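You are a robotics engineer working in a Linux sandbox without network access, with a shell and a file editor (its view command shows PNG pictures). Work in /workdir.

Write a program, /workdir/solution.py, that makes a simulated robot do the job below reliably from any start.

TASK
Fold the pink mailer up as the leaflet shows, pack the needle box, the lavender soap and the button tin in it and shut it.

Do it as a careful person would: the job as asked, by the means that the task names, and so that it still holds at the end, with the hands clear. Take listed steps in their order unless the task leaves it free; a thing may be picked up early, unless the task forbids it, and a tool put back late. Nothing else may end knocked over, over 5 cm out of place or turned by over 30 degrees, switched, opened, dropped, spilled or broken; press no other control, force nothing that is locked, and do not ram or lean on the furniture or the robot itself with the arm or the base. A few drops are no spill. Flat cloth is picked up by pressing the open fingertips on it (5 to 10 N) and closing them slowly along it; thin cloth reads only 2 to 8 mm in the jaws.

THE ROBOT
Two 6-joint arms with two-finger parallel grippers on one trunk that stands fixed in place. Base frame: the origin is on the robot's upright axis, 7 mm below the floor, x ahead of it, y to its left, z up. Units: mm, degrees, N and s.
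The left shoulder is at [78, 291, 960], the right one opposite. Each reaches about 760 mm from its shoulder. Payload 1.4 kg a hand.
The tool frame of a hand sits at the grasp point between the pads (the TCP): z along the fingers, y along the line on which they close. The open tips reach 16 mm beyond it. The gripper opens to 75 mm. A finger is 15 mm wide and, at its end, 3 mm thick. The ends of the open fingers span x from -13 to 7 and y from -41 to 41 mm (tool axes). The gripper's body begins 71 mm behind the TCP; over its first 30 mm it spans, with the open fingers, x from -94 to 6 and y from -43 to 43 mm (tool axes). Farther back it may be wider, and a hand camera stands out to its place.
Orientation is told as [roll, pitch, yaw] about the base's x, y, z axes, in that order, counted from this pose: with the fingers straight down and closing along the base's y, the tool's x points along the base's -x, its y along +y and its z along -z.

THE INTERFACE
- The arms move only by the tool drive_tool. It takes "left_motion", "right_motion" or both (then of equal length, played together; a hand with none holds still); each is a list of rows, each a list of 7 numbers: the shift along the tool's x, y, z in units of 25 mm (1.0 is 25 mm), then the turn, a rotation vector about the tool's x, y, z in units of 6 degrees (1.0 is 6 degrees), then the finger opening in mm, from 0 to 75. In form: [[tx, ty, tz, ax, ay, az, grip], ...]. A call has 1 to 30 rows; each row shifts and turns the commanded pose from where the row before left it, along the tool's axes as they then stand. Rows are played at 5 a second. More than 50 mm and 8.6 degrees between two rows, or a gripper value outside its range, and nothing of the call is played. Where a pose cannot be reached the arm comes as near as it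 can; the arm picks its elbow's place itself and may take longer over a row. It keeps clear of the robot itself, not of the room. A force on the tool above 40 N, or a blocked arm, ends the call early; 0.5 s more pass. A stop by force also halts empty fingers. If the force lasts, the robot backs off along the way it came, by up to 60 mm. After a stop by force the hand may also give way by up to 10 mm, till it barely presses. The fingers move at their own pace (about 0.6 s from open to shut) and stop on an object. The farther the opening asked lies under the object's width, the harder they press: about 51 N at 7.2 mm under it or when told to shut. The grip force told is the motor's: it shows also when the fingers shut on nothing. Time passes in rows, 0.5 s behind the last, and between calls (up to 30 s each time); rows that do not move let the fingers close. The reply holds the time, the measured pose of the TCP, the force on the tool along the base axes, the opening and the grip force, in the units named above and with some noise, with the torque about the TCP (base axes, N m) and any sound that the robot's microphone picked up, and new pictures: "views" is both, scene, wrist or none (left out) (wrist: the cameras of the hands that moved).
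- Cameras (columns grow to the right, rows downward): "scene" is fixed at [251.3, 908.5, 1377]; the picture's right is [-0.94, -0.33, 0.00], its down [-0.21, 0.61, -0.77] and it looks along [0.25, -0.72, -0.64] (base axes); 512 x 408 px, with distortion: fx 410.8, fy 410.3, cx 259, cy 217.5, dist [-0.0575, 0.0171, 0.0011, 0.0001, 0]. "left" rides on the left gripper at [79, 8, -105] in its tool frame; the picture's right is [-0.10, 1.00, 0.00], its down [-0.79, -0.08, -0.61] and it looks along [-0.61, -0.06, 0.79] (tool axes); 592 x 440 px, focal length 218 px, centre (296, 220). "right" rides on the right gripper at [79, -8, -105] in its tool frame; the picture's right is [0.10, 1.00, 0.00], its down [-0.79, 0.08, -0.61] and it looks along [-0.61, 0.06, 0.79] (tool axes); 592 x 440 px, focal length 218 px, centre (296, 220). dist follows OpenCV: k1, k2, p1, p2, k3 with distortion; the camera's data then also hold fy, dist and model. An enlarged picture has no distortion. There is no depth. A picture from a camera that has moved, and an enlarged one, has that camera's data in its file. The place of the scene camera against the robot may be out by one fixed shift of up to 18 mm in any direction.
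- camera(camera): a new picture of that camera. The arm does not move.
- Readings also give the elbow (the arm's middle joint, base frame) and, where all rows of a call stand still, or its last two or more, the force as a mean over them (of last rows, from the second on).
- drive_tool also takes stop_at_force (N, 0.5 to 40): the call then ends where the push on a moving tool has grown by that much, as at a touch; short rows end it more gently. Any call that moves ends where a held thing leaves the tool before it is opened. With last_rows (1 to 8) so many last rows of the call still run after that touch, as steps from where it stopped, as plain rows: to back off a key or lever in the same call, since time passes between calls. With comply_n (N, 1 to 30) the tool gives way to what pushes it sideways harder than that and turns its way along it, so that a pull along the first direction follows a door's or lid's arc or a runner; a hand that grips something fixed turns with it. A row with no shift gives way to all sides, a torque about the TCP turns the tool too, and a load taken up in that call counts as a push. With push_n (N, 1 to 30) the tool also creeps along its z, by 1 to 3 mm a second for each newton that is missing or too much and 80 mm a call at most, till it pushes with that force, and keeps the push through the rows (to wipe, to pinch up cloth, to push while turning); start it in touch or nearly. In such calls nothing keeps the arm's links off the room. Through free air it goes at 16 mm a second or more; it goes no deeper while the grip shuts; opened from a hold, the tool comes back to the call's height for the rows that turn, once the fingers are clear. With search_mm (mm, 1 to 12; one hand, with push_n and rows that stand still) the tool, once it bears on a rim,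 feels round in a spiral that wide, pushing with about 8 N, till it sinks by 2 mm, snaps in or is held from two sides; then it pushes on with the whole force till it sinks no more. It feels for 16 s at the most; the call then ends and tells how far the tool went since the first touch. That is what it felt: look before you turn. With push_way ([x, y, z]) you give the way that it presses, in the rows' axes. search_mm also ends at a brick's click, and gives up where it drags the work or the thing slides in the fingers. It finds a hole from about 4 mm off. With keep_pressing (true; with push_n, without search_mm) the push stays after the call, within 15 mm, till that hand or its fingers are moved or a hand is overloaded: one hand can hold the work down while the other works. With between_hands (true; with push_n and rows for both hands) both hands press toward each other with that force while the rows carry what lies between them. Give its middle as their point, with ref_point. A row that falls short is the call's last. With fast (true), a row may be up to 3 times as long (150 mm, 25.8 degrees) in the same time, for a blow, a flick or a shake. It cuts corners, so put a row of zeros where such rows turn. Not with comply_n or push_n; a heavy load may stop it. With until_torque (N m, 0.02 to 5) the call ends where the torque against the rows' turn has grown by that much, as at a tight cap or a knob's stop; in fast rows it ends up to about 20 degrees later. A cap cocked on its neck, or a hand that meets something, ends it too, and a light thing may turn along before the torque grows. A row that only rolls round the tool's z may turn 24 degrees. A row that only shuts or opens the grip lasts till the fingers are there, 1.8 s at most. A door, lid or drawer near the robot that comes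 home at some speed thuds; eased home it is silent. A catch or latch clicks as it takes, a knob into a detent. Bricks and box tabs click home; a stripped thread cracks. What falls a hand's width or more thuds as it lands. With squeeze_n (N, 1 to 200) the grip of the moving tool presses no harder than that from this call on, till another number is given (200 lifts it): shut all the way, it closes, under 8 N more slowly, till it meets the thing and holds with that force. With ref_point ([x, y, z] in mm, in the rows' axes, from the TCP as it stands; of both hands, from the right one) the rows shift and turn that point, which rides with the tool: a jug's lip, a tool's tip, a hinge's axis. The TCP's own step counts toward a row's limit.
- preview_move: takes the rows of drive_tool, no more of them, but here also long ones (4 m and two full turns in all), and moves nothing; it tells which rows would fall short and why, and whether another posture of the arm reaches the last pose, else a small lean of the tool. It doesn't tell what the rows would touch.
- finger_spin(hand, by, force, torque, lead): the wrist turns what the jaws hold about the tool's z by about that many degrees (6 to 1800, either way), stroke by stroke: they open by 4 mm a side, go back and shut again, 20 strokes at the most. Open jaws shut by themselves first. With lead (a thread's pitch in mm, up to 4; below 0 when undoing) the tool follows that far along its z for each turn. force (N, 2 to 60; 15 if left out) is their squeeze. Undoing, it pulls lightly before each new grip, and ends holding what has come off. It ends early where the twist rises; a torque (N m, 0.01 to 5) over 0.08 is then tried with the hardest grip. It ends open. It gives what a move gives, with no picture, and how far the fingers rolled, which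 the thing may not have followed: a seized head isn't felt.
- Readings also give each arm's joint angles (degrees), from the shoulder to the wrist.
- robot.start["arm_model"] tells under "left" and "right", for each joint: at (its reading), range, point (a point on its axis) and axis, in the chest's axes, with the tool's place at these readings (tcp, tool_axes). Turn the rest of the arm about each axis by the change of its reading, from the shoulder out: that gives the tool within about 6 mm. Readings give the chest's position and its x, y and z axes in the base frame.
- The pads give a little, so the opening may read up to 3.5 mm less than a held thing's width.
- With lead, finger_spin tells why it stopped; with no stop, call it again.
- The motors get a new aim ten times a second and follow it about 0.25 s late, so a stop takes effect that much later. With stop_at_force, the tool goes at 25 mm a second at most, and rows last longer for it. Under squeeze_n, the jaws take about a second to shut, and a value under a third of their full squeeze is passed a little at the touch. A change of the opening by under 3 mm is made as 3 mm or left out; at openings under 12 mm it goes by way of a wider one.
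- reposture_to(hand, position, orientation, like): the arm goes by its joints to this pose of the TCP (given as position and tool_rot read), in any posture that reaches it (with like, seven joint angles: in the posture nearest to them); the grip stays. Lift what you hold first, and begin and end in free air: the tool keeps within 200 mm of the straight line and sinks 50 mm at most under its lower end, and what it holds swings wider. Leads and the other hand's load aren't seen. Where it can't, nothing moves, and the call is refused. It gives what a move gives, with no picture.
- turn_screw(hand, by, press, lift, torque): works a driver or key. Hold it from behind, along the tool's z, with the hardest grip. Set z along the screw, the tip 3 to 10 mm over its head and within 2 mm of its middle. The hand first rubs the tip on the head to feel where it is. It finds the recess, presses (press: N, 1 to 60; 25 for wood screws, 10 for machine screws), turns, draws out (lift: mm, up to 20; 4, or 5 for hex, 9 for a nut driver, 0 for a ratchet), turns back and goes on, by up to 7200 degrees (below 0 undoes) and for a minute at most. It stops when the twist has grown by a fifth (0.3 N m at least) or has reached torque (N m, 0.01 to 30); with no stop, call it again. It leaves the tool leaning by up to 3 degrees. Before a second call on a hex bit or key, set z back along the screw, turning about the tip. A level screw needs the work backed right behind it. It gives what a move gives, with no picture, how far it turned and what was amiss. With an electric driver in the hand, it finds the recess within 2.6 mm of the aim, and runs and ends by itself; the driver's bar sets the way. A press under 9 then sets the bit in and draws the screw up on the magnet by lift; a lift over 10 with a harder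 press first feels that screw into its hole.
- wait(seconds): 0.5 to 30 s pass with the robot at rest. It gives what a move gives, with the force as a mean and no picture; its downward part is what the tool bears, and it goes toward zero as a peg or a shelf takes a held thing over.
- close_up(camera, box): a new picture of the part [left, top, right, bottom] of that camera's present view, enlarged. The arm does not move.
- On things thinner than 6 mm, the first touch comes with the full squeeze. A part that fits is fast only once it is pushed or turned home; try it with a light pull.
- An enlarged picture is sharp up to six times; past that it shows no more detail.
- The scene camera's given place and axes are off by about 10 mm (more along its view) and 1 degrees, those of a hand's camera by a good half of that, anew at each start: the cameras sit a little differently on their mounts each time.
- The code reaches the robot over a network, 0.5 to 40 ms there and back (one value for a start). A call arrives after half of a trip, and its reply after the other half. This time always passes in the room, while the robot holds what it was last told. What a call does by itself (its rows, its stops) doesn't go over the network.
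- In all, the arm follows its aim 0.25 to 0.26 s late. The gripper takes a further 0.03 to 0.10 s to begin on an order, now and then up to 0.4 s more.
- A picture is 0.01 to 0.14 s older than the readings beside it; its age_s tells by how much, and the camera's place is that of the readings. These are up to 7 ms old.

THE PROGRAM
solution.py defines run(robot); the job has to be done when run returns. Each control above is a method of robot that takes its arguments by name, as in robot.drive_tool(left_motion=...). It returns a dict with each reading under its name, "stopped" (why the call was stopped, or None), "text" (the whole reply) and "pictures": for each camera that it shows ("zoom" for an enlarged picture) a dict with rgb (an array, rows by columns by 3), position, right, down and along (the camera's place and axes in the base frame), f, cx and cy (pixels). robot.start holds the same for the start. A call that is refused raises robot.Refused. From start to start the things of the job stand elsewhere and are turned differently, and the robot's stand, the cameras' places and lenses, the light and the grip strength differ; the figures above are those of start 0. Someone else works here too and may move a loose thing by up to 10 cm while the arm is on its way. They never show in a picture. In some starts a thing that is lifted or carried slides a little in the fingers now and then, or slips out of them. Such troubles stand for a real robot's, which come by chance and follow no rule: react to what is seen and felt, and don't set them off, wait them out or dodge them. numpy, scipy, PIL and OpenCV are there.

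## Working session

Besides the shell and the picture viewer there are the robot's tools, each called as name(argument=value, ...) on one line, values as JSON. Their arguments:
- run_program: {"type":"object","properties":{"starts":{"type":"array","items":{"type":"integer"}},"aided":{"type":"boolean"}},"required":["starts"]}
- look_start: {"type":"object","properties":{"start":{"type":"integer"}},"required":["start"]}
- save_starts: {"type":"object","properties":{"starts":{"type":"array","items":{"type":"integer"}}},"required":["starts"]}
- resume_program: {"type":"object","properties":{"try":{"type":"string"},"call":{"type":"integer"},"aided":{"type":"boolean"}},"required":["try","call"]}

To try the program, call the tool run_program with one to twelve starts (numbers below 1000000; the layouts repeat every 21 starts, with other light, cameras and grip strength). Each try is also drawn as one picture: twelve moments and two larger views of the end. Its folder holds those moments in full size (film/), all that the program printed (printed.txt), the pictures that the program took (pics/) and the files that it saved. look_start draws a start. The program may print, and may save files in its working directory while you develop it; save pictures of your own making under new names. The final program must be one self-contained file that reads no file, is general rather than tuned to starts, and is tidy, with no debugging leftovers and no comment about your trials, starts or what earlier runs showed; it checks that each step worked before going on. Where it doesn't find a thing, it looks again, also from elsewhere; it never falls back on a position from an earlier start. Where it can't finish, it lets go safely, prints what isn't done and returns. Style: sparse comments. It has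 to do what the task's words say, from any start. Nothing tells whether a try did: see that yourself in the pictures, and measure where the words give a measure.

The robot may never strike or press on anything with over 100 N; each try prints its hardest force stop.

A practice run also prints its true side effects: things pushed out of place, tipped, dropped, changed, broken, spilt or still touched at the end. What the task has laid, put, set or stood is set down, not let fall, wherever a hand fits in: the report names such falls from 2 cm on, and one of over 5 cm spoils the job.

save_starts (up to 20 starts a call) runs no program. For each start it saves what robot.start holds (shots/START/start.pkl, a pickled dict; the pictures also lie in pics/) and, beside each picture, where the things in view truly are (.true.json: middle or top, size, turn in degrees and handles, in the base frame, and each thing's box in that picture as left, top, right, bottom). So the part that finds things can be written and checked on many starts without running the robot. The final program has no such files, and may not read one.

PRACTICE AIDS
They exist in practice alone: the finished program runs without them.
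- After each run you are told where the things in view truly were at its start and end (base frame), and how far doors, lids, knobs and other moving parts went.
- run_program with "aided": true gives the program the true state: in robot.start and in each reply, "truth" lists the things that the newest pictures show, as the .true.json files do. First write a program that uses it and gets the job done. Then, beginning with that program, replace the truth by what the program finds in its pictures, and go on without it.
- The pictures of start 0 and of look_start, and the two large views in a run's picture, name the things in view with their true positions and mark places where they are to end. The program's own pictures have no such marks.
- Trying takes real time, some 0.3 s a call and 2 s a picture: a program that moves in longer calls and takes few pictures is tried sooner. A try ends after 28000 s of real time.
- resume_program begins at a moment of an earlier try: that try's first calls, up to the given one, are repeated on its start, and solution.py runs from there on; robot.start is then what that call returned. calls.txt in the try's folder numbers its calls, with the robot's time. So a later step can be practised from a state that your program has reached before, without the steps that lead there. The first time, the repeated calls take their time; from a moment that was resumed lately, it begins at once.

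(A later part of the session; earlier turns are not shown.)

View /workdir/runs/119_start28/film.png

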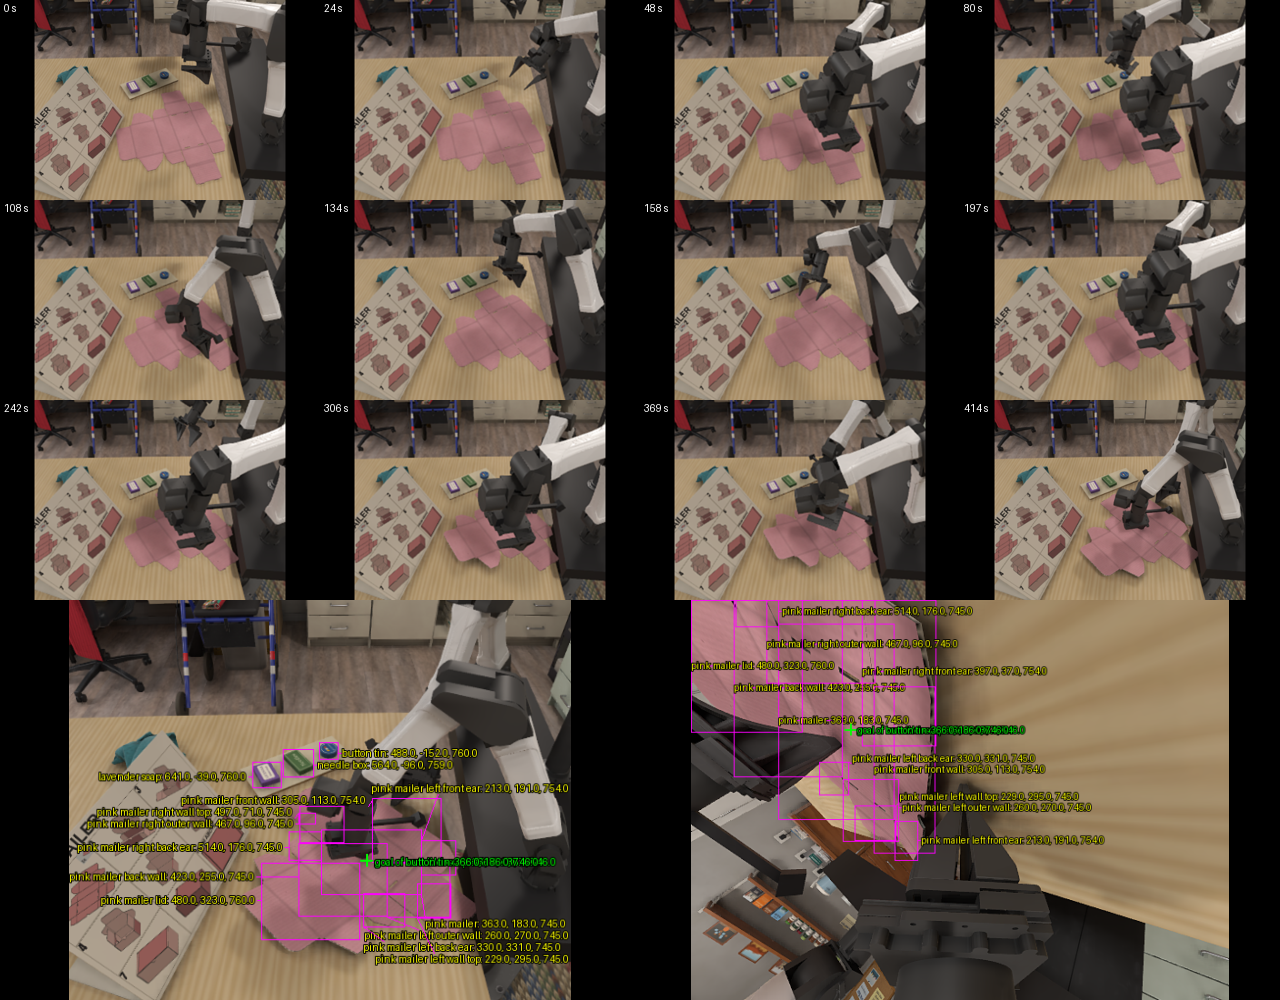

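```bash
cd /workdir && sed -n 110,234p src/45_plan.py; sed -n 1,75p src/55_strokes.py
```

```text
    def hindrance(self, arm, q, grip, point, others):
        """The cost of some postures at a stroke's point, from the room they lack and from how far they yield."""
        shapes = [] if 'hug' in point else [point['shape'], *point.get('later', ())]
        push = point.get('push', 0 * Z)
        lack = self.crowding(arm, q, grip, shapes, others, point.get('touch', ()), point.get('room', 0), push)
        command = leaning(arm, q, push)
        over = np.maximum(np.maximum(JOINT_LOW - command, command - JOINT_HIGH) + 2, 0).sum(1)
        return (span(command + arm.offsets, q) / 8) ** 2 + over ** 2 + np.maximum(lack, 0) ** 2 / 2

    def stroke(self, arm, points, others=(), limit=90):
        """Choose the hand's attitude at each point of a stroke; returns its cost and its waypoints.

        A point names at (a place, or a function of the attitudes) and the mailer's shape by then. It may
        name the attitudes allowed (options), a cost of them (wish) and the panels that the fingers may touch.
        """
        layers, grip = [], 0
        for point in points:
            grip = point.get('grip', grip)
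            axes = point.get('options', point['shape'].axes @ ATTITUDES)
            cost = point.get('wish', lambda _: 0)(axes) + np.zeros(len(axes))
            axes, cost = axes[cost < 25], cost[cost < 25]
            at = point['at'](axes) if callable(point['at']) else np.tile(point['at'], (len(axes), 1))
            q, slack = arm.joints_for(at, axes)
            q += arm.offsets
            if 'first' in point:
                slack = np.minimum(slack, arm.slack(*entry(point, axes)))
            cost += point.get('toll', 0) + 3 / np.maximum(slack - 2, 0.1) + (q[:, 4] / 75) ** 8 + ('wary' in point) * beyond(-slack, -9, 2.5)
            borne = (at[:, 2] > self.table.height + 5) | (self.table.inland(at) > 15)
            at, axes, q, cost = (values[borne & (slack > 3.5)] for values in (at, axes, q, cost))
            before = np.zeros(len(q), int)
            if layers:
                _, last_axes, last_q, last_cost, _ = layers[-1]
                last_axes = point.get('turned', np.eye(3)) @ last_axes
                change = 12 * point.get('steady', 1) * (3 - axes.reshape(-1, 9) @ last_axes.reshape(-1, 9).T)
                change += last_cost + 99 * (abs(q[:, 5:] - last_q[:, 5]) > point.get('roll', 70))
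                before, cost = change.argmin(1), cost + change.min(1)
            order, enough = np.argsort(cost), limit
            for first in range(0, len(order), 100):
                batch = order[first:first + 100]
                if cost[batch[0]] < enough:
                    cost[batch] += self.hindrance(arm, q[batch], grip, point, () if 'alone' in point else others)
                    enough = min(enough, cost[batch].min() + (0.01 if point is points[-1] else 20))
            if not (cost < enough).any():
                return np.inf, None
            layers.append([values[cost < enough] for values in (at, axes, q, cost, before)])
        path, index = [], layers[-1][3].argmin()
        for point, (at, axes, q, _, before) in zip(points[::-1], layers[::-1]):
            path.insert(0, dict(point, at=at[index], axes=axes[index], q=q[index]))
            index = before[index]
        return layers[-1][3].min(), path

    def route(self, arm, goal, mailer, grip=None):
        """Waypoints through free air from the arm's aim to a posture."""
        ends, others = np.array([solve(arm.side, *arm.aim)[0], goal]), standing(self.rig.other(arm))
        grip = arm.grip if grip is None else grip
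        tight = self.crowding(arm, ends, grip, [mailer], others, least=10)

        def free(a, b):
            q = np.linspace(a, b, int(span(a, b).max() / 1.6) + 2)
            allowed = np.maximum((tight + 1 - span(q[..., None, :], ends) / 2).max(-1), -3) + leeway
            return (self.crowding(arm, q, grip, [mailer], others, least=10) <= allowed).all(0)

        for leeway in 0, 7, 12:
            stops, trail = [ends[0]], self.connect(arm.side, ends, free)
            if trail:
                break
        else:
            raise Trouble('a hand finds no free way')
        while trail:
            reached = max(i for i, stop in enumerate(trail) if i == 0 or free(stops[-1], stop))
            stops, trail = stops + [trail[reached]], trail[reached + 1:]
        postures = np.vstack([np.linspace(a, b, int(span(a, b) / 6.5) + 2)[1:] for a, b in zip(stops, stops[1:])])
        tips, tools, _ = chain(arm.side, postures)
        steps = np.clip(tips[:, 2] - self.table.height, 6, 22 if arm.load else 45)
        return ([dict(grip=grip, rows=4)] * int(abs(grip - arm.grip) > 10)
                + [dict(at=at, axes=axes, step=step, push=0 * Z, grip=grip) for at, axes, step in zip(tips, tools, steps)])

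    def connect(self, side, ends, free):
        """Grow a tree of free moves from each end till they meet; returns the postures after the first."""
        trees = [[[end]] for end in ends]
        for growth in range(45):
            tips = [np.array([branch[-1] for branch in tree]) for tree in trees]
            gaps = span(tips[0][:, None], tips[1])
            lengths = gaps + span(tips[0], ends[0])[:, None] + span(tips[1], ends[1])
            order = np.argsort(lengths if growth < 3 else gaps * self.chance.uniform(0.4, 1, gaps.shape), axis=None)
            for first in range(0, min(len(order), 60 if growth < 3 else 12), 6):
                near, far = np.unravel_index(order[first:first + 6], gaps.shape)
                for i in np.nonzero(free(tips[0][near], tips[1][far]))[0]:
                    return trees[0][near[i]][1:] + trees[1][far[i]][::-1]
            for tree, nodes in zip(trees, tips):
                parents, grown = (lifts(nodes) if growth % 4 == 1 else self.sprouts(nodes, ends) if growth % 4
                                  else sidesteps(side, nodes, self.chance.integers(len(nodes))))
                tree += [tree[parents[i]] + [grown[i]] for i in np.nonzero(free(nodes[parents], grown))[0][:10]]
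        return None

    def sprouts(self, nodes, ends):
        lures = ends.mean(0) + [0, -15, 0, 0, 0, 0] + self.chance.normal(0, [25, 20, 25, 35, 35, 45], (25, 6))
        lures = np.clip(lures, np.maximum(JOINT_LOW + 6, [-180, -180, 35, -180, -180, -180]), JOINT_HIGH - 6)
        parents = span(lures[:, None], nodes).argmin(1)
        share = self.chance.uniform(4, 22, 25) / span(lures, nodes[parents])
        return parents, nodes[parents] + (lures - nodes[parents]) * np.minimum(share, 1)[:, None]


def sidesteps(side, nodes, parent):
    """Postures with the hand drawn back, raised or shifted from a node without being turned."""
    tip, axes, _ = chain(side, nodes[parent])
    shifts = [0 * Z, -50 * axes[:, 2], -100 * axes[:, 2], 45 * Z, 100 * Z,
              *[90 * heading(angle) + 20 * Z for angle in range(90, 271, 45)]]
    postures, slack = solve(side, tip + np.array(shifts), np.tile(axes, (len(shifts), 1, 1)))
    postures = postures[slack >= min(slack[0], 5)]
    return np.full(len(postures), parent), postures


def lifts(nodes):
    """Postures with the whole arm raised at the shoulder from the latest nodes."""
    parents = np.arange(len(nodes))[-10:]
    return parents, np.maximum(nodes[parents] - [0, 22, 0, 0, 0, 0], JOINT_LOW + 6)


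def span(a, b):
    """The length of a move between two postures, in weighted degrees."""
    return np.linalg.norm((a - b) * [1.3, 1.2, 1.1, 0.9, 0.9, 0.9], axis=-1)


# ---------------------------------------------------------------- strokes

def thickness(tools, ways, length=13):
    """How far the end of the shut fingers stands out one way, for each attitude."""
    end = HAND[HAND[:, 2] >= -length]
    return (np.einsum('...ij,...i->...j', tools, ways) @ end[:, :3].T + end[:, 3]).max(-1, keepdims=True)


def beyond(values, limit, scale):
    return (np.maximum(values - limit, 0) / scale) ** 2


def rim(shape, edge):
    """A point on a panel's edge, the way out of the panel there and the way in which the panel folds."""
    panel, point, outward = edge
    place, axes = shape.on(panel, *point)
    return place, axes @ unit(vec(*outward, 0)), axes[:, 2]


def behind(shape, edge, force=0, gap=0, reach=13, **more):
    """A stroke's point with the fingertips behind a panel, bearing on its edge or just inside of it."""
    place, outward, normal = rim(shape, edge)

    def slope(tools):
        return np.maximum(np.degrees(np.arctan2(-tools[..., 2] @ normal, -tools[..., 2] @ outward)), 0)

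    def at(tools):
        angle = slope(tools)[..., None]
        face, back = cos(angle) * normal - sin(angle) * outward, cos(angle) * outward + sin(angle) * normal
        tip = place - back * reach - face * (thickness(tools, face, reach) + CARD / 2 + gap)
        sunk = np.maximum(shape.table + 1 + thickness(tools, -Z) - tip[..., 2:], 0)
        return tip + back * sunk / np.maximum(back[..., 2:], 0.3)

    def wish(tools):
        return beyond(slope(tools), 45, 10) + beyond(-tools[..., 0] @ normal, 0.2, 0.12)

    point = dict(at=at, wish=wish, shape=shape, step=10)
    if gap <= 0:
        point.update(push=force * normal, touch=[edge[0], PANELS[edge[0]][0]])
    return dict(point, **more)


def shoving(shapes, edge, force, **more):
    """A stroke that pushes a panel on through some shapes."""
    return [behind(shapes[0], edge, gap=12, **more)] + [
        behind(shape, edge, force * min(i, 1), -8 * (i < 2), **more) for i, shape in enumerate(shapes)]


def poking(shapes, panel, spot, force):
    """A stroke that pushes a panel on through some shapes with the very fingertips."""
    def point(shape, gap, push):
        place, axes = shape.on(panel, *spot)
        way = axes[:, 2] * np.sign(force)
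        return dict(at=lambda tools: place - way * (thickness(tools, way) + CARD / 2 + gap), shape=shape,
                    push=push * way, step=10)

    return [point(shapes[0], 14, 0)] + [point(shape, 1, abs(force) * min(i, 1)) for i, shape in enumerate(shapes)]


def beside(shape, edge, out, up=-CARD / 2, **more):
    """A stroke's point with the upright fingers' flat side toward the edge of a panel."""
    place, outward, _ = rim(shape, edge)
    level = shape.way(*edge[2])
    options = np.vstack([attitude(-Z, np.cross(Z, level * side)) @ spin(Y, np.arange(-30, 31, 5)) for side in (-1, 1)])
    return dict(at=lambda tools: place + 3 * level + out * outward + (up + 7 * abs(tools[..., 2:, 0])) * Z, shape=shape,
                options=options, wish=lambda tools: (tools[..., 2, 0] / 0.25) ** 2, **{'steady': 100, 'step': 12, **more})


def prying(shapes, edge, force):
    """A stroke that presses against the edge of a flat panel and so lifts it."""
    lifting = [beside(shape, edge, 0, -1, push=-force * rim(shape, edge)[1], touch=[edge[0]]) for shape in shapes[1:]]
    return [beside(shapes[0], edge, 14, 22), beside(shapes[0], edge, 8), *lifting, beside(shapes[-1], edge, 15, 0, push=0 * Z)]


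def nudging(shapes, edge):
```

```bash
cd /workdir && python3 - <<'E'
import sys;sys.path.insert(0,'exp')
from ed import *
sub('src/60_work.py','''        self.rig.move(arm, *self.travel(arm, point['q'], point.get('grip', 0)), point, squeeze_n=20)
        self.rig.settle(arm, 2.5, 2)
''','''        """Go to a stroke's first point; from above if it is low, for fingertips that scrape the table dig in."""
        lift = max(self.table.height + 13 - point['at'][2], 0) * Z
        lift *= arm.slack(point['at'] + lift, point['axes']) > 1
        q = solve(arm.side, point['at'] + lift, point['axes'])[0]
        self.rig.move(arm, *self.travel(arm, q, point.get('grip', 0)), dict(point, at=point['at'] + lift), squeeze_n=20)
        self.rig.settle(arm, 2.5, 2)
        if lift.any():
            self.rig.move(arm, dict(point, step=7))
''')
sub('src/20_arm.py','''arm.aim[0]) < within:''','''arm.aim[0]) < within or np.linalg.norm(arm.felt) > 16:''')
E
./lg.sh 118 35; OMP_NUM_THREADS=1 python3 exp/replay.py 118_start35/$(ls runs/118_start35/*.state | sed 's/.*\///; s/.state//' | sort -n | awk '$1<260' | tail -1) 2>&1 | tail -30; ls runs/118_start35/*.state
```

```text
--- runs/118_start35
 calibrate 0.60 0.78|bias [-14.3 5.7 -3.5] -0.0 [316.7 331.7 742.5] y-72.0 things [1.5 0.1 -1.6] 0 [1.9 -0.4 -0.8] -1 [1.4 -0.5 2.3] -7|B [395 230 -20] 19 1|S [334 378 -44] 21 l|== 45 [371, 376] y-48 |S [376 234 -18] 15 l|== 55 [406, 227] y-20 |plan 19 l calibrate 0.67 0.85|bias [-18.1 5 -2.5] 1.1 [387.9 232 743.5] y-18.9 things [-3.5 -3.3 1.2] 1 [-3.1 -4.4 2 ] -5 [-1.4 0 3.5] -53
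>> start_lid plan 19 l == 119 [407, 228] y-19 lid=13
>> start_front plan 2 l == 139 [409, 229] y-20 front=18 lid=16
>> fold_front plan 5 r == 158 [410, 230] y-19 front=84 fe-=-11 fe+=-11
>> stand_lid B [395 185 -20] 13 1|S [395 185 -20] 1 l|== 168 [414, 184] y-21 front=82|plan 12 l == 191 lid=51 tuck=7
>> fold_back B [395 260 -120] 14 1|S [365 350 -65] 1 l|== 201 [388, 343] y-66 front=79|S [380 335 -105] 1 l|== 211 [396, 326] y-106 |S [395 260 -120] 1 l|== 220 [415, 255] y-121 front=78 lid=49|plan 12 r == 239 back=73 lid=-29 be-=-8 be+=-8 ~ be-=-14(-8)
>> fold_ear front 1 B None 30 29|plan 36 l == 260 [435, 232, 787] y-123 t44 front=83 back=68 fe+=82 be+=-4 w+=2 q0.10 ~ xy[51 -33] yaw-19.2 front=70(83) back=18(68) fe+=16(82) be+=57(-4) w+=19(2)|WRONG|== 265 be-=-4 q0.07 ~ xy[21 9] yaw-6.8 front=89(83) back=89(68) fe-=90(-11) be-=90(-4) o-=90(0) fe+=13(82) be+=9(-4) o+=10(-0)|WRONG|== 270 q0.09 ~ xy[141 -80] yaw130.5 front=15(83) back=49(68) fe-=56(-11) o-=9(0) fe+=126(82) be+=18(-4)|WRONG|TROUBLE the mailer is not to be seen|== 275 q0.09 ~ xy[150 -86] yaw130.6 front=10(83) fe-=54(-11) o-=16(0) i-=46(-1) fe+=126(82) be+=19(-4)|WRONG|== 280 q0.11 ~ xy[119 -66] yaw142.9 front=16(83) back=11(68) lid=-18(-29) tuck=121(7) fe-=87(-11) o-=25(0) fe+=9(82) be+=133(-4) w+=114(2)|WRONG|== 285 [398, 230, 790] y-109 t47 front=81 q0.11 ~ xy[150 -68] yaw127.6 front=-10(81) fe-=127(-11) be-=10(-4) o-=22(0) i-=6(-1) fe+=134(82) be+=-24(-3) w+=134(1) o+=20(-0)|WRONG|TROUBLE the mailer is not to be seen|== 292 q0.08 ~ xy[148 -45] yaw135.0 front=-10(81) fe-=129(-11) be-=10(-4) o-=26(0) i-=6(-1) fe+=134(82) be+=-23(-3) w+=133(1) o+=21(-0)|WRONG|== 297 back=66 q0.10 ~ xy[134 -63] yaw132.3 front=-16(81) back=3(66) lid=-14(-29) fe-=126(-11) be-=10(-4) o-=23(0) fe+=136(82) be+=2(-3) w+=134(1) o+=26(-0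)|WRONG|== 302 q0.29 ~ xy[-13 2] front=96(81) fe-=126(-11) be-=11(-4) o-=11(0) fe+=133(82) be+=13(-3) w+=7(1) o+=21(-0)|WRONG|TROUBLE the mailer is not to be seen|Stopped: the mailer is not to be seen Not done: folding the mailer up, packing the needle box, packing the lavender soap, packing the button tin, shutting the mailer|DONE|
   best pose None 30 29
plan 36 left r [150.  -0.   1.] z [-0.8 -0.2 -0.5] x [ 0.4 -0.9 -0.2] [ 47.  52. 121. -50.  24.  60.] o+:1@[ 0.  -1.5 -3. ]
l [132. -80.  76.] z [-0.1  0.2 -1. ] x [-0.9 -0.4 -0. ] [-43.  -2. 143.  31.   7.  52.]
l [129. -72.  41.] z [-0.1  0.2 -1. ] x [-0.9 -0.4 -0. ] [-41.   6. 145.  21.   6.  53.]
l [126. -50.  46.] z [-0.1  0.2 -1. ] x [-0.9 -0.4 -0. ] [-40.   9. 140.  22.   6.  55.]
l [117. -33.  45.] z [-0.1 -0.  -1. ] x [-0.6 -0.8  0.1] [-35.  24. 120.  39.   5.  36.]
l [105. -26.  46.] z [-0.  -0.1 -1. ] x [-0.3 -1.   0.1] [-28.  28. 113.  44.   3.  18.]
l [ 90. -25.  46.] z [ 0.  -0.1 -1. ] x [ 0.1 -1.   0.1] [-21.  29. 110.  45.  -0.   2.]
l [ 76. -30.  45.] z [ 0.1 -0.1 -1. ] x [ 0.5 -0.8  0.1] [-14.  28. 113.  43.  -3. -15.]
l [ 66. -40.  45.] z [ 0.1 -0.  -1. ] x [ 0.8 -0.6  0.1] [ -7.  24. 119.  39.  -6. -33.]
l [ 66. -40.  45.] z [ 0.1 -0.  -1. ] x [ 0.8 -0.6  0.1] [ -7.  24. 119.  39.  -6. -33.]
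l [ 78. -28.  45.] z [ 0.1 -0.1 -1. ] x [ 0.5 -0.9  0.1] [-15.  29. 112.  44.  -2. -14.]
l [ 94. -19.  42.] z [ 0.  -0.2 -1. ] x [ 0.  -1.   0.2] [-23.  35. 103.  51.   1.   5.]
l [ 94. -19.  42.] z [ 0.  -0.2 -1. ] x [ 0.  -1.   0.2] [-23.  35. 103.  51.   1.   5.]
l [ 94. -13.  77.] z [ 0.  -0.2 -1. ] x [ 0.  -1.   0.2] [-23.  33.  99.  59.   1.   5.]
240 r 30; 241 r 8; 242 l 23; 243 l 3; 244 l 7; 245 l 4; 246 l 4; 247 l 4; 248 l 4; 249 l 4; 250 l 12; 251 l 5; 252 l 4; 253 l 4; 254 l 3; 255 r 7; 256 l 15; 257 r 25; 
runs/118_start35/105.state
runs/118_start35/119.state
runs/118_start35/139.state
runs/118_start35/158.state
runs/118_start35/168.state
runs/118_start35/191.state
runs/118_start35/201.state
runs/118_start35/211.state
runs/118_start35/220.state
runs/118_start35/239.state
runs/118_start35/260.state
runs/118_start35/265.state
runs/118_start35/270.state
runs/118_start35/275.state
runs/118_start35/280.state
runs/118_start35/285.state
runs/118_start35/292.state
runs/118_start35/297.state
runs/118_start35/302.state
runs/118_start35/34.state
runs/118_start35/45.state
runs/118_start35/55.state
```

```bash
cd /workdir && cat exp/sv.py | head -20; python3 exp/sv.py 118_start35 2 239 260 285; cat exp/laymap.py | head -30; sed -n 1,123p src/42_table.py | grep -n -A45 "^class Table"
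```

```text
import pickle,sys,numpy as np,cv2
run,idx=sys.argv[1],int(sys.argv[2]);ims=[]
for n in sys.argv[3:]:
    v=pickle.load(open(f'/workdir/runs/{run}/look{int(n):04d}.views','rb'))[idx]
    im=cv2.resize(v['rgb'],(380,290))[...,::-1].copy();cv2.putText(im,n,(5,20),0,.7,(0,0,255),2);ims.append(im)
while len(ims)%4: ims.append(ims[0]*0)
cv2.imwrite('/workdir/v/a.png',np.vstack([np.hstack(ims[i:i+4]) for i in range(0,len(ims),4)]))
exec(open('/workdir/exp/lays.py').read())
ims=[]
for n in sys.argv[1:]:
    H=layout(int(n)) if n.isdigit() else fake_job(n);T=H.table;g=table_grid(T.height,4)
    im=np.dstack([np.where(T.low<=0,255,np.where(T.inland(g)>0,70,0))]*3).astype(np.uint8);im[T.tall<=0]=(255,128,0);im[H.mailer.distance(g)<3]=(180,130,255);im[::25,:]//=2;im[:,12::25]//=2;im[:,187]=(0,0,255)
    for t,c in zip(T.things,((0,160,0),(200,0,160),(255,0,0))): im[t.distance(g+17*Z)<1]=c
    im=im[::-1,::-1][20:230,30:330].copy();cv2.putText(im,n,(5,200),0,.5,(0,255,0),1);ims.append(im)
while len(ims)%5: ims.append(ims[0]*0)
cv2.imwrite('/workdir/v/a.png',np.vstack([np.hstack(ims[i:i+5]) for i in range(0,len(ims),5)]))
12:class Table:
13-    """The table top: where it ends, where the low board lies on it and where anything tall stands."""
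14-
15-    def __init__(self, views, blank, things):
16-        self.height, self.things = blank.table, things
17-        grid, shades = table_grid(self.height, CELL), []
18-        for view in views:
19-            pixels = view.project(grid + BOARD * Z)
20-            tones, clear = view.sample(pixels), view.clear(pixels)
21-            if (clear & is_wood(tones)).sum() > 2000:
22-                tones -= np.median(tones[clear & is_wood(tones)], 0)
23-                shades.append(np.where(clear[..., None] & (tones[..., 2:] > -0.7), tones[..., :2], 9))
24-        shades = np.sort(shades, 0)
25-        median = np.take_along_axis(shades, (shades < 9).sum(0, keepdims=True) // 2, 0)[0]
26-        pink, warm = np.moveaxis(cv2.medianBlur(median, 3), 2, 0)
27-        wood, covered = (abs(pink) < 0.06) & (abs(warm - 0.05) < 0.12), blank.distance(grid) < 12
28-        middle = (grid[..., 0] < 480) & (abs(grid[..., 1] - 150) < 400) & ~covered
29-        self.offset, self.inward = front_edge(grid[middle], wood[middle])
30-        top = self.inland(grid) > 12
31-        near = np.zeros_like(top)
32-        for thing in things:
33-            thing.middle = brightest_spot(thing, views, grid[top & (grid[..., 0] < 800)] + (BOARD + 9) * Z)
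34-            near |= np.linalg.norm(grid - thing.middle, axis=2) < 125
35-        strange = top & ~wood & ~covered
36-        taken = ndimage.binary_dilation(ndimage.binary_opening(strange, iterations=4), np.ones((3, 3)), 3, strange)
37-        self.low, self.tall = (CELL * ndimage.distance_transform_edt(~chart) - 4 for chart in (
38-            taken, ndimage.binary_opening(taken & ~near & (grid[..., 0] > 600), iterations=4)))
39-
40-    def inland(self, points):
41-        return points @ self.inward - self.offset
42-
43-    def room(self, points):
44-        """How far points are from everything on the table but the mailer."""
45-        index = cells(points)
46-        gaps = np.hypot(self.low[index], np.maximum(points[..., 2] - self.height - BOARD, 0))
47-        for thing in self.things:
48-            if not thing.packed:
49-                gaps = np.minimum(gaps, thing.distance(points))
50-        return np.minimum(gaps, self.tall[index])
51-
52-    def lack(self, mailer, poses):
53-        """By how many mm the mailer would lack room, or a stand for its floor, in each of some poses."""
54-        def placed(points):
55-            return points @ np.swapaxes(spin(Z, poses[..., 2]), -1, -2) + poses[..., None, :] * [1, 1, 0]
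56-
57-        turns, shifts = (each[EDGE_PANEL[::5]] for each in mailer.moved(0, 0, 0).placements())
```

View /workdir/v/a.png

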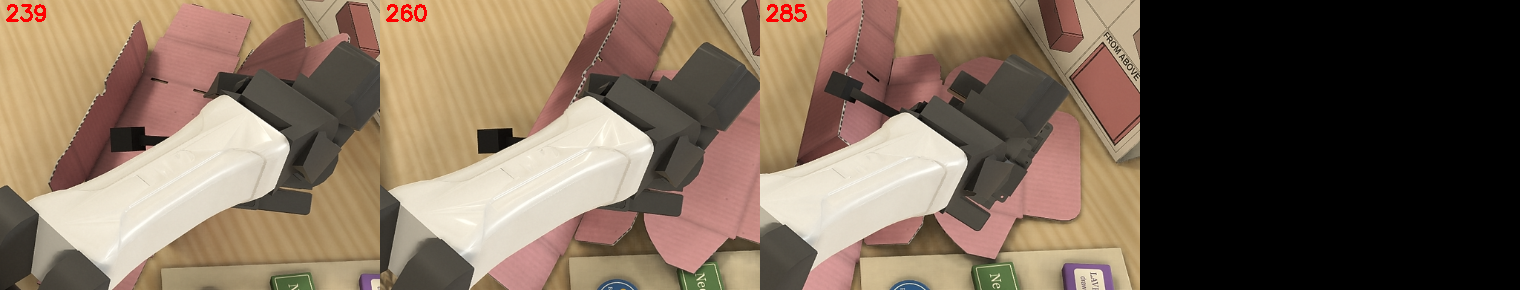

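```bash
cd /workdir && sed -n 1,175p src/30_model.py
```

```text
# ---------------------------------------------------------------- the mailer's shape

CARD = 2.8
HALF_LENGTH, HALF_DEPTH, HEIGHT = 98.4, 56.5, 73.0


def both_halves(half):
    return half + [(-u, v) for u, v in reversed(half)]


def cut_blank():
    """The panels of the flat blank, parents first: name -> (parent, point on the crease, its axis, outline)."""
    ear = [(95, 60), (144.5, 60), (148.4, 64), (148.4, 111.7), (123.3, 125.8), (95, 127.5)]
    wing = [(87, 132.7), (98.8, 134.3), (109, 138), (118, 143.2), (130.5, 153.3), (142, 165.4),
            (152.3, 179.5), (152.3, 210.7), (87, 234)]
    panels = {
        'floor': (None, (0, 0), X, both_halves([(98.4, -56.5), (98.4, 56.5)])),
        'front': ('floor', (0, -56.5), -X, both_halves([(4, -119), (9.7, -124), (11.3, -129.3),
                                                        (95, -129.3), (95, -56.5)])),
        'back': ('floor', (0, 56.5), X, both_halves([(95, 56.5), (95, 129.8)])),
        'lid': ('back', (0, 129.8), X, both_halves([(87, 129.8), (87, 239.4)])),
        'tuck': ('lid', (0, 239.4), X, both_halves([(83.3, 239.4), (83.3, 285), (82, 293), (76.5, 301.3),
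                                                    (69.5, 305.9), (61, 307.5)])),
    }
    for s in (-1, 1):
        for name, parent, crease, outline in (
                ('front ear', 'front', 95, [(u, -v) for u, v in reversed(ear)]),
                ('back ear', 'back', 95, ear),
                ('wing', 'lid', 87, wing),
                ('outer', 'floor', 98.4, [(98.4, -58), (171.4, -58), (171.4, 58), (98.4, 58)]),
                ('top', ('outer', s), 171.4, [(171.4, -54), (178.2, -54), (178.2, 54), (171.4, 54)]),
                ('inner', ('top', s), 178.2, [(178.2, -53.7), (251, -50.8), (251, -41), (254.3, -39),
                                              (254.3, -21), (251, -19), (251, 19), (254.3, 21),
                                              (254.3, 39), (251, 41), (251, 50.8), (178.2, 53.7)])):
            panels[name, s] = (parent, (s * crease, 0), -s * Y, [(s * u, v) for u, v in outline[::s]])
    return {name: (parent, vec(*pivot, 0), axis, np.array(outline, float))
            for name, (parent, pivot, axis, outline) in panels.items()}


PANELS = cut_blank()
NAMES = list(PANELS)
CREASES = NAMES[1:]


def side_panels(side):
    return [(name, side) for name in ('outer', 'top', 'inner', 'front ear', 'back ear')]


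def edge_samples(spacing=5.0):
    """Points along the panels' outlines: panel number, place and outward way in the flat blank."""
    samples = []
    for number, (_, _, _, outline) in enumerate(PANELS.values()):
        for a, b in zip(outline, np.roll(outline, -1, 0)):
            count = int(np.linalg.norm(b - a) / spacing)
            along = unit(b - a)
            samples += [(number, *(a + (b - a) * (i + 0.5) / count), 0, along[1], -along[0], 0)
                        for i in range(count)]
    samples = np.array(samples)
    return samples[:, 0].astype(int), samples[:, 1:4], samples[:, 4:]


def panel_chart():
    """The flat blank at 2 px/mm, each panel drawn with its number."""
    chart = np.full((1400, 1400), 255, np.uint8)
    for number, (_, _, _, outline) in enumerate(PANELS.values()):
        cv2.fillPoly(chart, [np.round(outline * 2 + 700).astype(np.int32)], number)
    return chart


EDGE_PANEL, EDGE_POINT, EDGE_OUTWARD = edge_samples()
CHART = panel_chart()
CHART_GAPS = np.array([ndimage.distance_transform_edt(CHART[::2, ::2] != number) for number in range(len(NAMES))],
                      np.float32)
EDGE_NEIGHBOUR = CHART[tuple(((EDGE_POINT + 1.2 * EDGE_OUTWARD) * 2 + 700.5).astype(int).T[1::-1])]
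EDGE_CUT = EDGE_NEIGHBOUR == 255


@functools.lru_cache(64)
def placements(x, y, z, yaw, roll, *angles):
    """For each panel, the turn and the shift that take it from the flat blank to its place."""
    turns = [turn(Z * yaw) @ turn(X * roll)]
    shifts = [vec(x, y, z) + np.sign(roll) * HALF_DEPTH * (turns[0][:, 1] - heading(yaw + 90))]
    for name, angle in zip(CREASES, angles):
        parent, pivot, axis, _ = PANELS[name]
        i, fold = NAMES.index(parent), turn(axis * angle)
        turns.append(turns[i] @ fold)
        shifts.append(shifts[i] + turns[i] @ (pivot - fold @ pivot))
    return np.array(turns), np.array(shifts)


class Mailer:
    """Where the mailer is and how far each crease is folded."""

    def __init__(self, state):
        self.state = np.array(state, float)  # x, y, z, yaw, roll about the lower edge of the floor, the creases

    @property
    def centre(self):
        return self.state[:3].copy()

    @property
    def table(self):
        return self.state[2] - CARD / 2

    @property
    def yaw(self):
        return self.state[3]

    @property
    def pose(self):
        return self.state[[0, 1, 3]]

    @property
    def axes(self):
        return turn(Z * self.yaw)

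    def __getitem__(self, crease):
        return self.state[5 + CREASES.index(crease)]

    def __setitem__(self, crease, angle):
        self.state[5 + CREASES.index(crease)] = angle

    def folded(self, angles):
        copy = Mailer(self.state)
        for crease, angle in angles.items():
            copy[crease] = angle
        return copy

    def moved(self, x, y, yaw):
        return Mailer([x, y, self.state[2], yaw, *self.state[4:]])

    def rolled(self, side):
        """Whether a side has caught: else its outer wall would have sprung back."""
        return self['outer', side] > 78

    def latched(self):
        """The angles of the creases that the rolled sides and the front wall hold fast."""
        fast = {crease: 89 if crease in ('front', 'back') else 90
                for side in (-1, 1) if self.rolled(side) for crease in ('front', 'back', *side_panels(side))}
        return fast | ({'tuck': 178 - self['lid']} if self['lid'] > 77 else {})

    def tipped(self, angle):
        """The mailer with its front wall (below 0: its back wall) flat on the table and the floor raised."""
        copy = self.folded({'back' if angle < 0 else 'front': abs(angle)})
        copy.state[4] = angle
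        return copy

    def at(self, u, v, w):
        return self.centre + self.axes @ vec(u, v, w)

    def way(self, u, v, w=0):
        return self.axes @ vec(u, v, w)

    def local(self, point):
        return (point - self.centre) @ self.axes

    def contains(self, point):
        return (abs(self.local(point)) < [HALF_LENGTH, HALF_DEPTH, HEIGHT]).all()

    def placements(self):
        return placements(*self.state)

    def on(self, panel, u, v, w=0):
        """Where a point of the flat blank is now, and its panel's axes."""
        turns, shifts = self.placements()
        i = NAMES.index(panel)
        return shifts[i] + turns[i] @ vec(u, v, w), turns[i]

    def cast(self, eye, rays):
        """How far along each ray the card is first met (inf where it is missed)."""
        turns, shifts = self.placements()
        start, way = (eye - shifts)[:, None] @ turns, rays @ turns
        far = -start[..., 2] / (way[..., 2] + 1e-12)
        u, v = (np.clip((start[..., i] + way[..., i] * far) * 2 + 700.5, 0, 1399).astype(int) for i in (0, 1))
        return np.where((far > 0) & (CHART[v, u] == np.arange(len(NAMES))[:, None]), far, np.inf).min(0)
```

```bash
cd /workdir && cat > exp/com.py <<'E'
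exec(open('/workdir/exp/sim.py').read())
import glob
def com(m):
    t,s=m.placements();A=[];C=[]
    for i,(n,p) in enumerate(PANELS.items()):
        M=cv2.moments(p[3].astype(np.float32));a=abs(M['m00']);A.append(a);C.append(s[i]+t[i]@vec(M['m10']/M['m00'],M['m01']/M['m00'],0))
    return m.local(np.average(C,0,A))
for d in sorted(glob.glob('runs/118_start*'))+sorted(glob.glob('runs/116_start*')):
    out=[]
    for f in sorted(glob.glob(d+'/look*.pkl')):
        m=Mailer(pickle.load(open(f,'rb'))['true']);c=com(m)
        if m['back']>40: out.append((c[1],f[-8:-4],m['back'],m['lid'],m['tuck'],m['front'],c[2]))
    if out: print(d[5:],'first',np.round(out[0][0],1),np.round(out[0][2:]),'max',np.round(max(out)[0],1),max(out)[1],np.round(max(out)[2:]))
E
OMP_NUM_THREADS=1 python3 exp/com.py
```

```text
118_start21 first 38.9 [ 73. -28.   6.  72.  47.] max 47.4 0222 [ 64. -30.   4.  84.  43.]
118_start23 first 38.7 [ 73. -28.   5.  70.  47.] max 43.1 0331 [ 70. -29.  11.  85.  46.]
118_start25 first 39.5 [ 74. -33.   8.  73.  46.] max 46.3 0248 [ 66. -34.   8.  80.  42.]
118_start26 first 39.6 [ 70. -24.   8.  74.  47.] max 44.8 0300 [ 66. -24.   8.  85.  46.]
118_start29 first 39.8 [ 70. -23.   7.  74.  47.] max 43.7 0238 [ 67. -23.   7.  86.  46.]
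118_start34 first 39.2 [ 73. -29.   4.  72.  47.] max 44.5 0246 [ 68. -29.   3.  85.  45.]
118_start35 first 39.6 [ 73. -29.   7.  78.  47.] max 52.1 0275 [ 47. -29. 121.  83.  33.]
118_start36 first 39.0 [ 72. -28.   4.  71.  47.] max 44.7 0279 [ 67. -29.   4.  85.  45.]
118_start38 first 39.8 [ 73. -32.   6.  75.  46.] max 44.0 0339 [ 70. -32.  10.  87.  45.]
118_start39 first 39.2 [ 71. -26.   4.  71.  47.] max 45.6 0400 [ 64. -27.   3.  80.  52.]
118_start40 first 38.6 [ 72. -27.   4.  70.  47.] max 45.9 0368 [ 66. -28.   4.  86.  45.]
116_start0 first 39.3 [ 73. -30.   5.  71.  46.] max 43.9 0284 [ 68. -30.   5.  81.  45.]
116_start1 first 39.9 [ 72. -30.   7.  76.  46.] max 45.6 0260 [ 67. -30.   8.  87.  44.]
116_start10 first 38.7 [ 72. -26.   7.  70.  47.] max 41.5 0317 [ 70. -26.   7.  82.  47.]
116_start11 first 40.0 [ 72. -30.   7.  77.  46.] max 48.1 0329 [ 64. -32.   5.  88.  42.]
116_start12 first 39.8 [ 72. -29.   7.  74.  46.] max 44.9 0221 [ 67. -29.   8.  87.  45.]
116_start16 first 39.8 [ 73. -33.   7.  72.  46.] max 44.5 0231 [ 69. -33.   6.  84.  44.]
116_start20 first 37.5 [ 72. -21.   6.  71.  48.] max 41.9 0339 [ 68. -23.   6.  83.  54.]
116_start3 first 38.6 [ 70. -22.   4.  71.  48.] max 43.6 0234 [ 66. -22.   9.  85.  46.]
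116_start6 first 39.2 [ 73. -31.   4.  66.  46.] max 46.3 0276 [ 67. -32.   4.  84.  43.]
116_start7 first 40.3 [ 71. -29.   5.  74.  46.] max 44.5 0276 [ 68. -30.   3.  86.  45.]
116_start9 first 40.6 [ 72. -33.   7.  75.  46.] max 44.7 0236 [ 69. -33.   8.  87.  44.]
```

```bash
cd /workdir && grep -n "^def \|^class " src/40_vision.py; sed -n '/^def fitted/,$p' src/40_vision.py; sed -n '/^def refine/,/^def /p' src/40_vision.py; sed -n '/^def leading/,/^def /p' src/55_strokes.py
```

```text
3:class View:
89:def is_pink(tones):
93:def is_wood(tones):
97:def fingertips(view):
113:def visible_rims(view, mailer):
134:def match_edges(view, mailer, reach):
156:def edge_errors(view, placements, match):
162:def improve(errors, values, prior, spread, tolerance):
179:def table_grid(height, cell):
184:def find_blank(views, height, cell=8):
206:def calibrate(rig, views, blank):
245:def cover(views, mailer):
260:def rims(views, mailer):
271:def agreement(views, mailer):
276:def slid(views, mailer):
285:def swung(views, mailer, crease, doubt):
292:def fitted(views, mailer, spread):
312:def follow(views, shapes, worked):
def fitted(views, mailer, spread):
    """The mailer fitted to the rims in some pictures, given how far each crease may be off."""
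    size, slips = len(mailer.state), np.ones((len(views), 6))

    def errors(values):
        for i, slip in enumerate(values[size:].reshape(-1, 6)):
            if (slip != slips[i]).any():
                slips[i] = slip
                views[i].place(slip)
        return np.concatenate([[], *[edge_errors(view, placements(*values[:size]), match) for view, match in zip(views, matches)]])

    values = prior = np.r_[mailer.state, np.zeros(slips.size)]
    spread, matches = np.r_[10, 10, 0, 5, 0, spread, ([1.3] * 3 + [0.3] * 3) * len(views)], []
    errors(values)
    for reach in 14, 9, 6, 4, 3:
        matches = [match_edges(view, Mailer(values[:size]), reach) for view in views]
        values = improve(errors, values, prior, spread, max(reach / 5, 0.8))[0]
    return Mailer(values[:size])


def follow(views, shapes, worked):
    """Fit some likely states of the mailer to pictures, taken after work on some creases.

    Returns the best fit and the share of its rims that is found.
    """
    fits = []
    for shape in shapes:
        spread = {crease: 7 if crease in worked else 3 if abs(shape[crease]) > 4 else 0.7 for crease in CREASES}
        spread.update({('top', side): 1 for side in (-1, 1)} | dict.fromkeys(shape.latched(), 0))
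        shape = slid(views, shape)
        for doubted in [], worked, CREASES:
            found, missed = rims(views, shape)
            for crease in (crease for crease in doubted if spread[crease] and 'top' not in crease):
                if doubted is worked or missed[NAMES.index(crease)] > 2 + found[NAMES.index(crease)] / 2:
                    shape = swung(views, shape, crease, 30 if crease in worked else 80)
            shape = fitted(views, shape, list(spread.values()))
        shape = shape.folded(shape.latched())
        fits.append((agreement(views, shape) - 200 * bool(fits), shape, *map(sum, rims(views, shape))))
    _, shape, found, missed = max(fits, key=lambda fit: fit[0])
    return shape, found / (found + missed + 10)
def leading(shapes, edge, opening=40, away=45, steady=900, ease=25, first=None, touch=()):
    """A stroke that pinches a panel some way inside its edge and leads it through some shapes.

    If the mailer has another shape at first, the closing fingers take the panel from there.
    """
    def point(shape, back=0, actual=None, **more):
        _, outward, normal = rim(shape, edge)
        place, _, across = rim(actual or shape, edge)
        return dict(at=lambda tools: place - back * np.cross(across, np.cross(tools[..., 2], across)),
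                    shape=actual or shape, options=pinching(normal),
                    wish=lambda tools: (angle_to(tools[..., 2], -outward) / ease) ** 2,
                    steady=steady, touch=[edge[0], *touch], step=15, **more)

    frames = [shape.on(edge[0], 0, 0)[1] for shape in shapes]
    led = [point(shape, turned=frame @ last.T) for shape, frame, last in zip(shapes[1:], frames[1:], frames)]
    return [point(shapes[0], away, first, grip=opening), point(shapes[0], 0, first), point(shapes[0], grip=0, rows=7),
            *led, point(shapes[-1], grip=opening, rows=4), point(shapes[-1], away)]


def carrying(shape, thing, yaw, foot, last_yaw, tilt=0 * Z):
```

```bash
cd /workdir && python3 - <<'E'
import sys;sys.path.insert(0,'exp')
from ed import *
sub('src/30_model.py','''    @property
    def pose(self):''','''    @property
    def roll(self):
        return self.state[4]

    @property
    def pose(self):''')
between('src/30_model.py','    def tipped(self, angle):','    def at(self, u, v, w):','''    def tipped(self, roll):
        """The mailer tilted over its floor's front edge, or below 0 over the back edge."""
        return Mailer([*self.state[:4], roll, *self.state[5:]])

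    def toppled(self):
        """The mailer fallen over backward as far as its lid lets it."""
        turns, shifts = (each[EDGE_PANEL] for each in self.tipped(0).placements())
        _, v, w = self.local(shifts + np.einsum('nij,nj->ni', turns, EDGE_POINT)).T
        return self.tipped(-np.degrees(np.arctan2(w, v - HALF_DEPTH))[v > HALF_DEPTH + 15].min(initial=90))

''')
sub('src/70_job.py',"mailer.tipped(angle).folded({'back': 8})","mailer.tipped(angle).folded({'front': angle, 'back': 8})")
sub('src/40_vision.py',"np.r_[10, 10, 0, 5, 0, spread,","np.r_[10, 10, 0, 5, 4 * bool(mailer.roll), spread,")
between('src/60_work.py','    def look(self, expected=()):','    def recover(self):','''    def look(self, expected=()):
        """See where the mailer is and how its creases stand, some of which should have taken new angles."""
        shapes = [self.mailer.folded(expected), self.mailer] if expected else [self.mailer]
        self.mailer = due = shapes[0]
        spots = [due.on(name, *PANELS[name][3].mean(0))[0] for name in ('floor', 'floor', 'lid', *expected)]
        unlikely = [due.tipped(0) if due.roll else due.toppled()] if due['back'] > 25 else []
        for slant, turns, more in (0.9, [0], []), (0.5, [0, -35, 35], unlikely), (0.7, range(-150, 181, 30), []):
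            views = self.watch(np.mean(spots[:4], 0), slant)
            guesses = [shape.moved(*due.pose + yaw * Z) for yaw in turns for shape in shapes + more]
            found, seen = follow(views, guesses, list(expected))
            self.see(views, shapes, expected, found, seen)  # DEBUG
            if seen > 0.33:
                self.mailer = found
                return
        raise Trouble('the mailer is not to be seen')

''')
sub('src/60_work.py','''        goal = None
        for attempt in range(9):
''','''        goal, plan = None, Plan(HARD)
        for attempt in range(9):
            if self.mailer.roll:
                self.set_upright()
                continue
''')
sub('src/60_work.py','''    def watch(self, target, slant=0.9):''','''    def set_upright(self):
        """Bring a mailer that has toppled back onto its floor."""
        shapes = [self.mailer.tipped(roll) for roll in np.linspace(self.mailer.roll, 0, 6)]
        pokes = [poking(shapes, ('outer', s), (s * 135, -30), -3) for s in (-1, 1) if self.mailer['outer', s] < 20]
        pokes = [points + poking(shapes[-1:], *args)[:1] for points, args in zip(pokes, [])] or pokes
        arm, path = self.begin(self.plan(pokes + [leading(shapes, ('front', (u, -103), (0, -1))) for u in (0, -40, 40)], limit=90))
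        self.guide(arm, path[1:], squeeze_n=30)
        self.rig.move(arm, dict(push=0 * Z, rows=2), dict(at=arm.aim[0] + 15 * Z))
        self.mailer = shapes[-1]
        self.look()

    def watch(self, target, slant=0.9):''')
sub('src/60_work.py','''        pokes = [points + poking(shapes[-1:], *args)[:1] for points, args in zip(pokes, [])] or pokes
''','')
sub('exp/dbg.py','''def _see(H,views,shapes,expected,seen):
    n=callno(H);est=H.mailer;''','''def _see(H,views,shapes,expected,est,seen):
    n=callno(H);due=H.mailer;H.mailer=est;''')
sub('exp/dbg.py',"    keep(H,f'{n}');return seen","    H.mailer=est if seen>.33 else due;keep(H,f'{n}')")
E
grep -n "tipped" src/*.py; grep -n "\.see\b\|see=" exp/*.py | grep -v dbg.py
cat > exp/t1.py <<'E'
exec(open('/workdir/exp/sim.py').read())
H=fake_job('118_start35/239')
d=pickle.load(open('runs/118_start35/look0260.pkl','rb'));due=Mailer(d['shapes'][0])
print(fmt(due),due.toppled().roll)
for n in 260,265,270,285,297:
    V=load_views(H.rig,f'runs/118_start35/look{n:04d}.views');t=time.time()
    sh=[Mailer(s) for s in d['shapes']]+[due.toppled()]
    m,q=follow(V,[s.moved(*due.pose+y*Z) for y in (0,-35,35) for s in sh],list(d['expected']));print(n,round(q,2),round(m.roll),fmt(m),round(time.time()-t))
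    if n==265: H.mailer=m;keep(H,'runs/118_start35/265b')
E
./build.sh exp/full.py; OMP_NUM_THREADS=1 python3 exp/t1.py
```

```text
src/30_model.py:146:    def tipped(self, roll):
src/30_model.py:152:        turns, shifts = (each[EDGE_PANEL] for each in self.tipped(0).placements())
src/30_model.py:154:        return self.tipped(-np.degrees(np.arctan2(w, v - HALF_DEPTH))[v > HALF_DEPTH + 15].min(initial=90))
src/60_work.py:241:        shapes = [self.mailer.tipped(roll) for roll in np.linspace(self.mailer.roll, 0, 6)]
src/60_work.py:265:        unlikely = [due.tipped(0) if due.roll else due.toppled()] if due['back'] > 25 else []
src/70_job.py:60:            shapes = [mailer] + [mailer.tipped(angle).folded({'front': angle, 'back': 8}) for angle in angles(0, 55)]
exp/sim.py:22:Hands.see=lambda *a:1
[397.2 261.5 743.5] y-120.5 front=84 back=72 lid=-29 tuck=7 fe-=-11 be-=-14 o-=-1 fe+=79 be+=-6 w+=-1 -19.19756269377107
260 1 0 [397.2 261.5 743.5] y-120.5 front=84 back=72 lid=-29 tuck=7 fe-=-11 be-=-14 o-=-1 fe+=79 be+=-6 w+=-1 0
265 1 0 [397.2 261.5 743.5] y-120.5 front=84 back=72 lid=-29 tuck=7 fe-=-11 be-=-14 o-=-1 fe+=79 be+=-6 w+=-1 0
270 1 0 [397.2 261.5 743.5] y-120.5 front=84 back=72 lid=-29 tuck=7 fe-=-11 be-=-14 o-=-1 fe+=79 be+=-6 w+=-1 0
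285 1 0 [397.2 261.5 743.5] y-120.5 front=84 back=72 lid=-29 tuck=7 fe-=-11 be-=-14 o-=-1 fe+=79 be+=-6 w+=-1 0
297 1 0 [397.2 261.5 743.5] y-120.5 front=84 back=72 lid=-29 tuck=7 fe-=-11 be-=-14 o-=-1 fe+=79 be+=-6 w+=-1 0
```

```bash
cd /workdir && sed -i 's/\[v > HALF_DEPTH + 15\]/[v > HALF_DEPTH + 40]/' src/30_model.py && cat exp/sim.py | head -30 | cut -c1-220
```

```text
# kinematic walk through the job from a saved state (no physics)
exec(open('/workdir/exp/tv.py').read().split("if __name__")[0])
DRY=True
class Fake:
    class Refused(Exception): pass
    def __init__(s):
        s.start=pickle.load(open('/workdir/shots/19/start.pkl','rb'));s.r=dict(s.start);s.t=0;s.P={}
    def drive_tool(s,**k):
        for h in s.P:
            for row in k.get(h+'_motion',[]):
                p,R=s.P[h];s.P[h]=[p+R@np.array(row[:3])*25,R@turn(np.array(row[3:6])*6)];s.r[h+'_width']=row[6]
            s.r[h+'_position']=s.P[h][0];s.r[h+'_tool_rot']=Rotation.from_matrix(s.P[h][1]@DOWN).as_euler('xyz',degrees=True)
        s.t+=.5+.2*len(k.get('left_motion') or k.get('right_motion'));s.r['t']=s.t
        return dict(s.r)
Rig.view=lambda *a,**k:None
real_locate,real_outline=locate,outlines_of
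locate=outlines_of=lambda *a:True
Job.carry=lambda H,arm,thing,p:(setattr(arm,'load',50),H.approach(arm,dict(p,grip=0)),setattr(arm,'load',0))
follow=lambda v,s,w:(s[0],1)
_fitted=fitted
fitted=lambda v,m,s:m if v[0] is None else _fitted(v,m,s)
Hands.see=lambda *a:1
def adopt(rig):
    for a in rig.arms: rig.robot.robot.P[a.side]=[a.command[0]-a.command[1]@TIP,a.command[1]]
def fake_job(path):
    H=resume(Fake(),path);adopt(H.rig);return H
STEPS=[('start_lid',),('start_front',),('fold_front',),('stand_lid',),('fold_back',),*[('fold_ear',w,s) for s in(1,-1) for w in('front','back')],('start_side',1),('start_side',-1),
  *[(n,s) for s in(1,-1) for n in('raise_side','roll_side')],('pack',0),('pack',1),('pack',2),('fold_tuck',),*[(n,s) for s in(1,-1) for n in('start_wing','fold_wing')],('raise_lid',),('tuck_in',),('press_lid',)]
def why(H,strokes,holds=()):
    for i,pts in enumerate(strokes):
```

```bash
cd /workdir && sed -i 's/^follow=lambda/real_follow=follow\nfollow=lambda/' exp/sim.py && sed -i 's/m,q=follow(/m,q=real_follow(/; s/    if n==265: .*/    if n==265: K=fake_job("118_start35\/265");K.mailer=m;keep(K,"runs\/118_start35\/265b")/' exp/t1.py && cat >> exp/t1.py <<'E'
verbose();K.set_upright()
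E
./build.sh exp/full.py; OMP_NUM_THREADS=1 python3 exp/t1.py
```

```text
[397.2 261.5 743.5] y-120.5 front=84 back=72 lid=-29 tuck=7 fe-=-11 be-=-14 o-=-1 fe+=79 be+=-6 w+=-1 -53.34819209514178
260 0.62 -45 [403.2 247.2 743.5] y-122.5 front=82 back=66 lid=-28 tuck=5 fe-=-10 be-=-6 o-=-1 fe+=81 be+=-9 w+=-1 26
265 0.77 -44 [404.1 244.9 743.5] y-122.7 front=84 back=67 lid=-29 tuck=6 fe-=-11 be-=-6 o-=-1 fe+=82 be+=-6 24
270 0.68 -44 [404.7 245.8 743.5] y-122.7 front=83 back=70 lid=-32 tuck=4 fe-=-10 be-=-6 fe+=84 be+=-7 27
285 0.79 -47 [364.2 241.4 743.5] y-108.6 front=83 back=66 lid=-30 tuck=5 fe-=-11 be-=-5 fe+=82 be+=-5 22
297 0.75 -47 [365.5 240.5 743.5] y-108.8 front=82 back=65 lid=-29 tuck=5 fe-=-12 be-=-4 fe+=82 be+=-5 w+=-1 24
      [135.    5.2  71.3] z [-0.2  0.  -1. ] x [-0.3 -1.   0. ] [-39.  29. 104.  48.  10.   9.] -1
      [135.   -3.9  62. ] z [-0.2  0.  -1. ] x [-0.3 -1.   0. ] [-39.  29. 107.  45.  10.   9.] -1
      [135.  -12.9  51.7] z [-0.2  0.  -1. ] x [-0.3 -1.   0. ] [-39.  28. 111.  42.  10.   9.] -1
      [135.  -20.1  40.2] z [-0.2  0.  -1. ] x [-0.3 -1.   0. ] [-39.  28. 114.  39.  10.   9.] -1
      [135.  -25.5  27.7] z [-0.2  0.  -1. ] x [-0.3 -1.   0. ] [-39.  29. 116.  36.  10.   8.] -1
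      [135.  -28.8  14.6] z [-0.2  0.  -1. ] x [-0.3 -1.   0. ] [-39.  31. 118.  33.  10.   8.] -1
      [135.  -30.    1.3] z [-0.2  0.  -1. ] x [-0.3 -1.   0. ] [-39.  33. 118.  30.  10.   8.] -1
```

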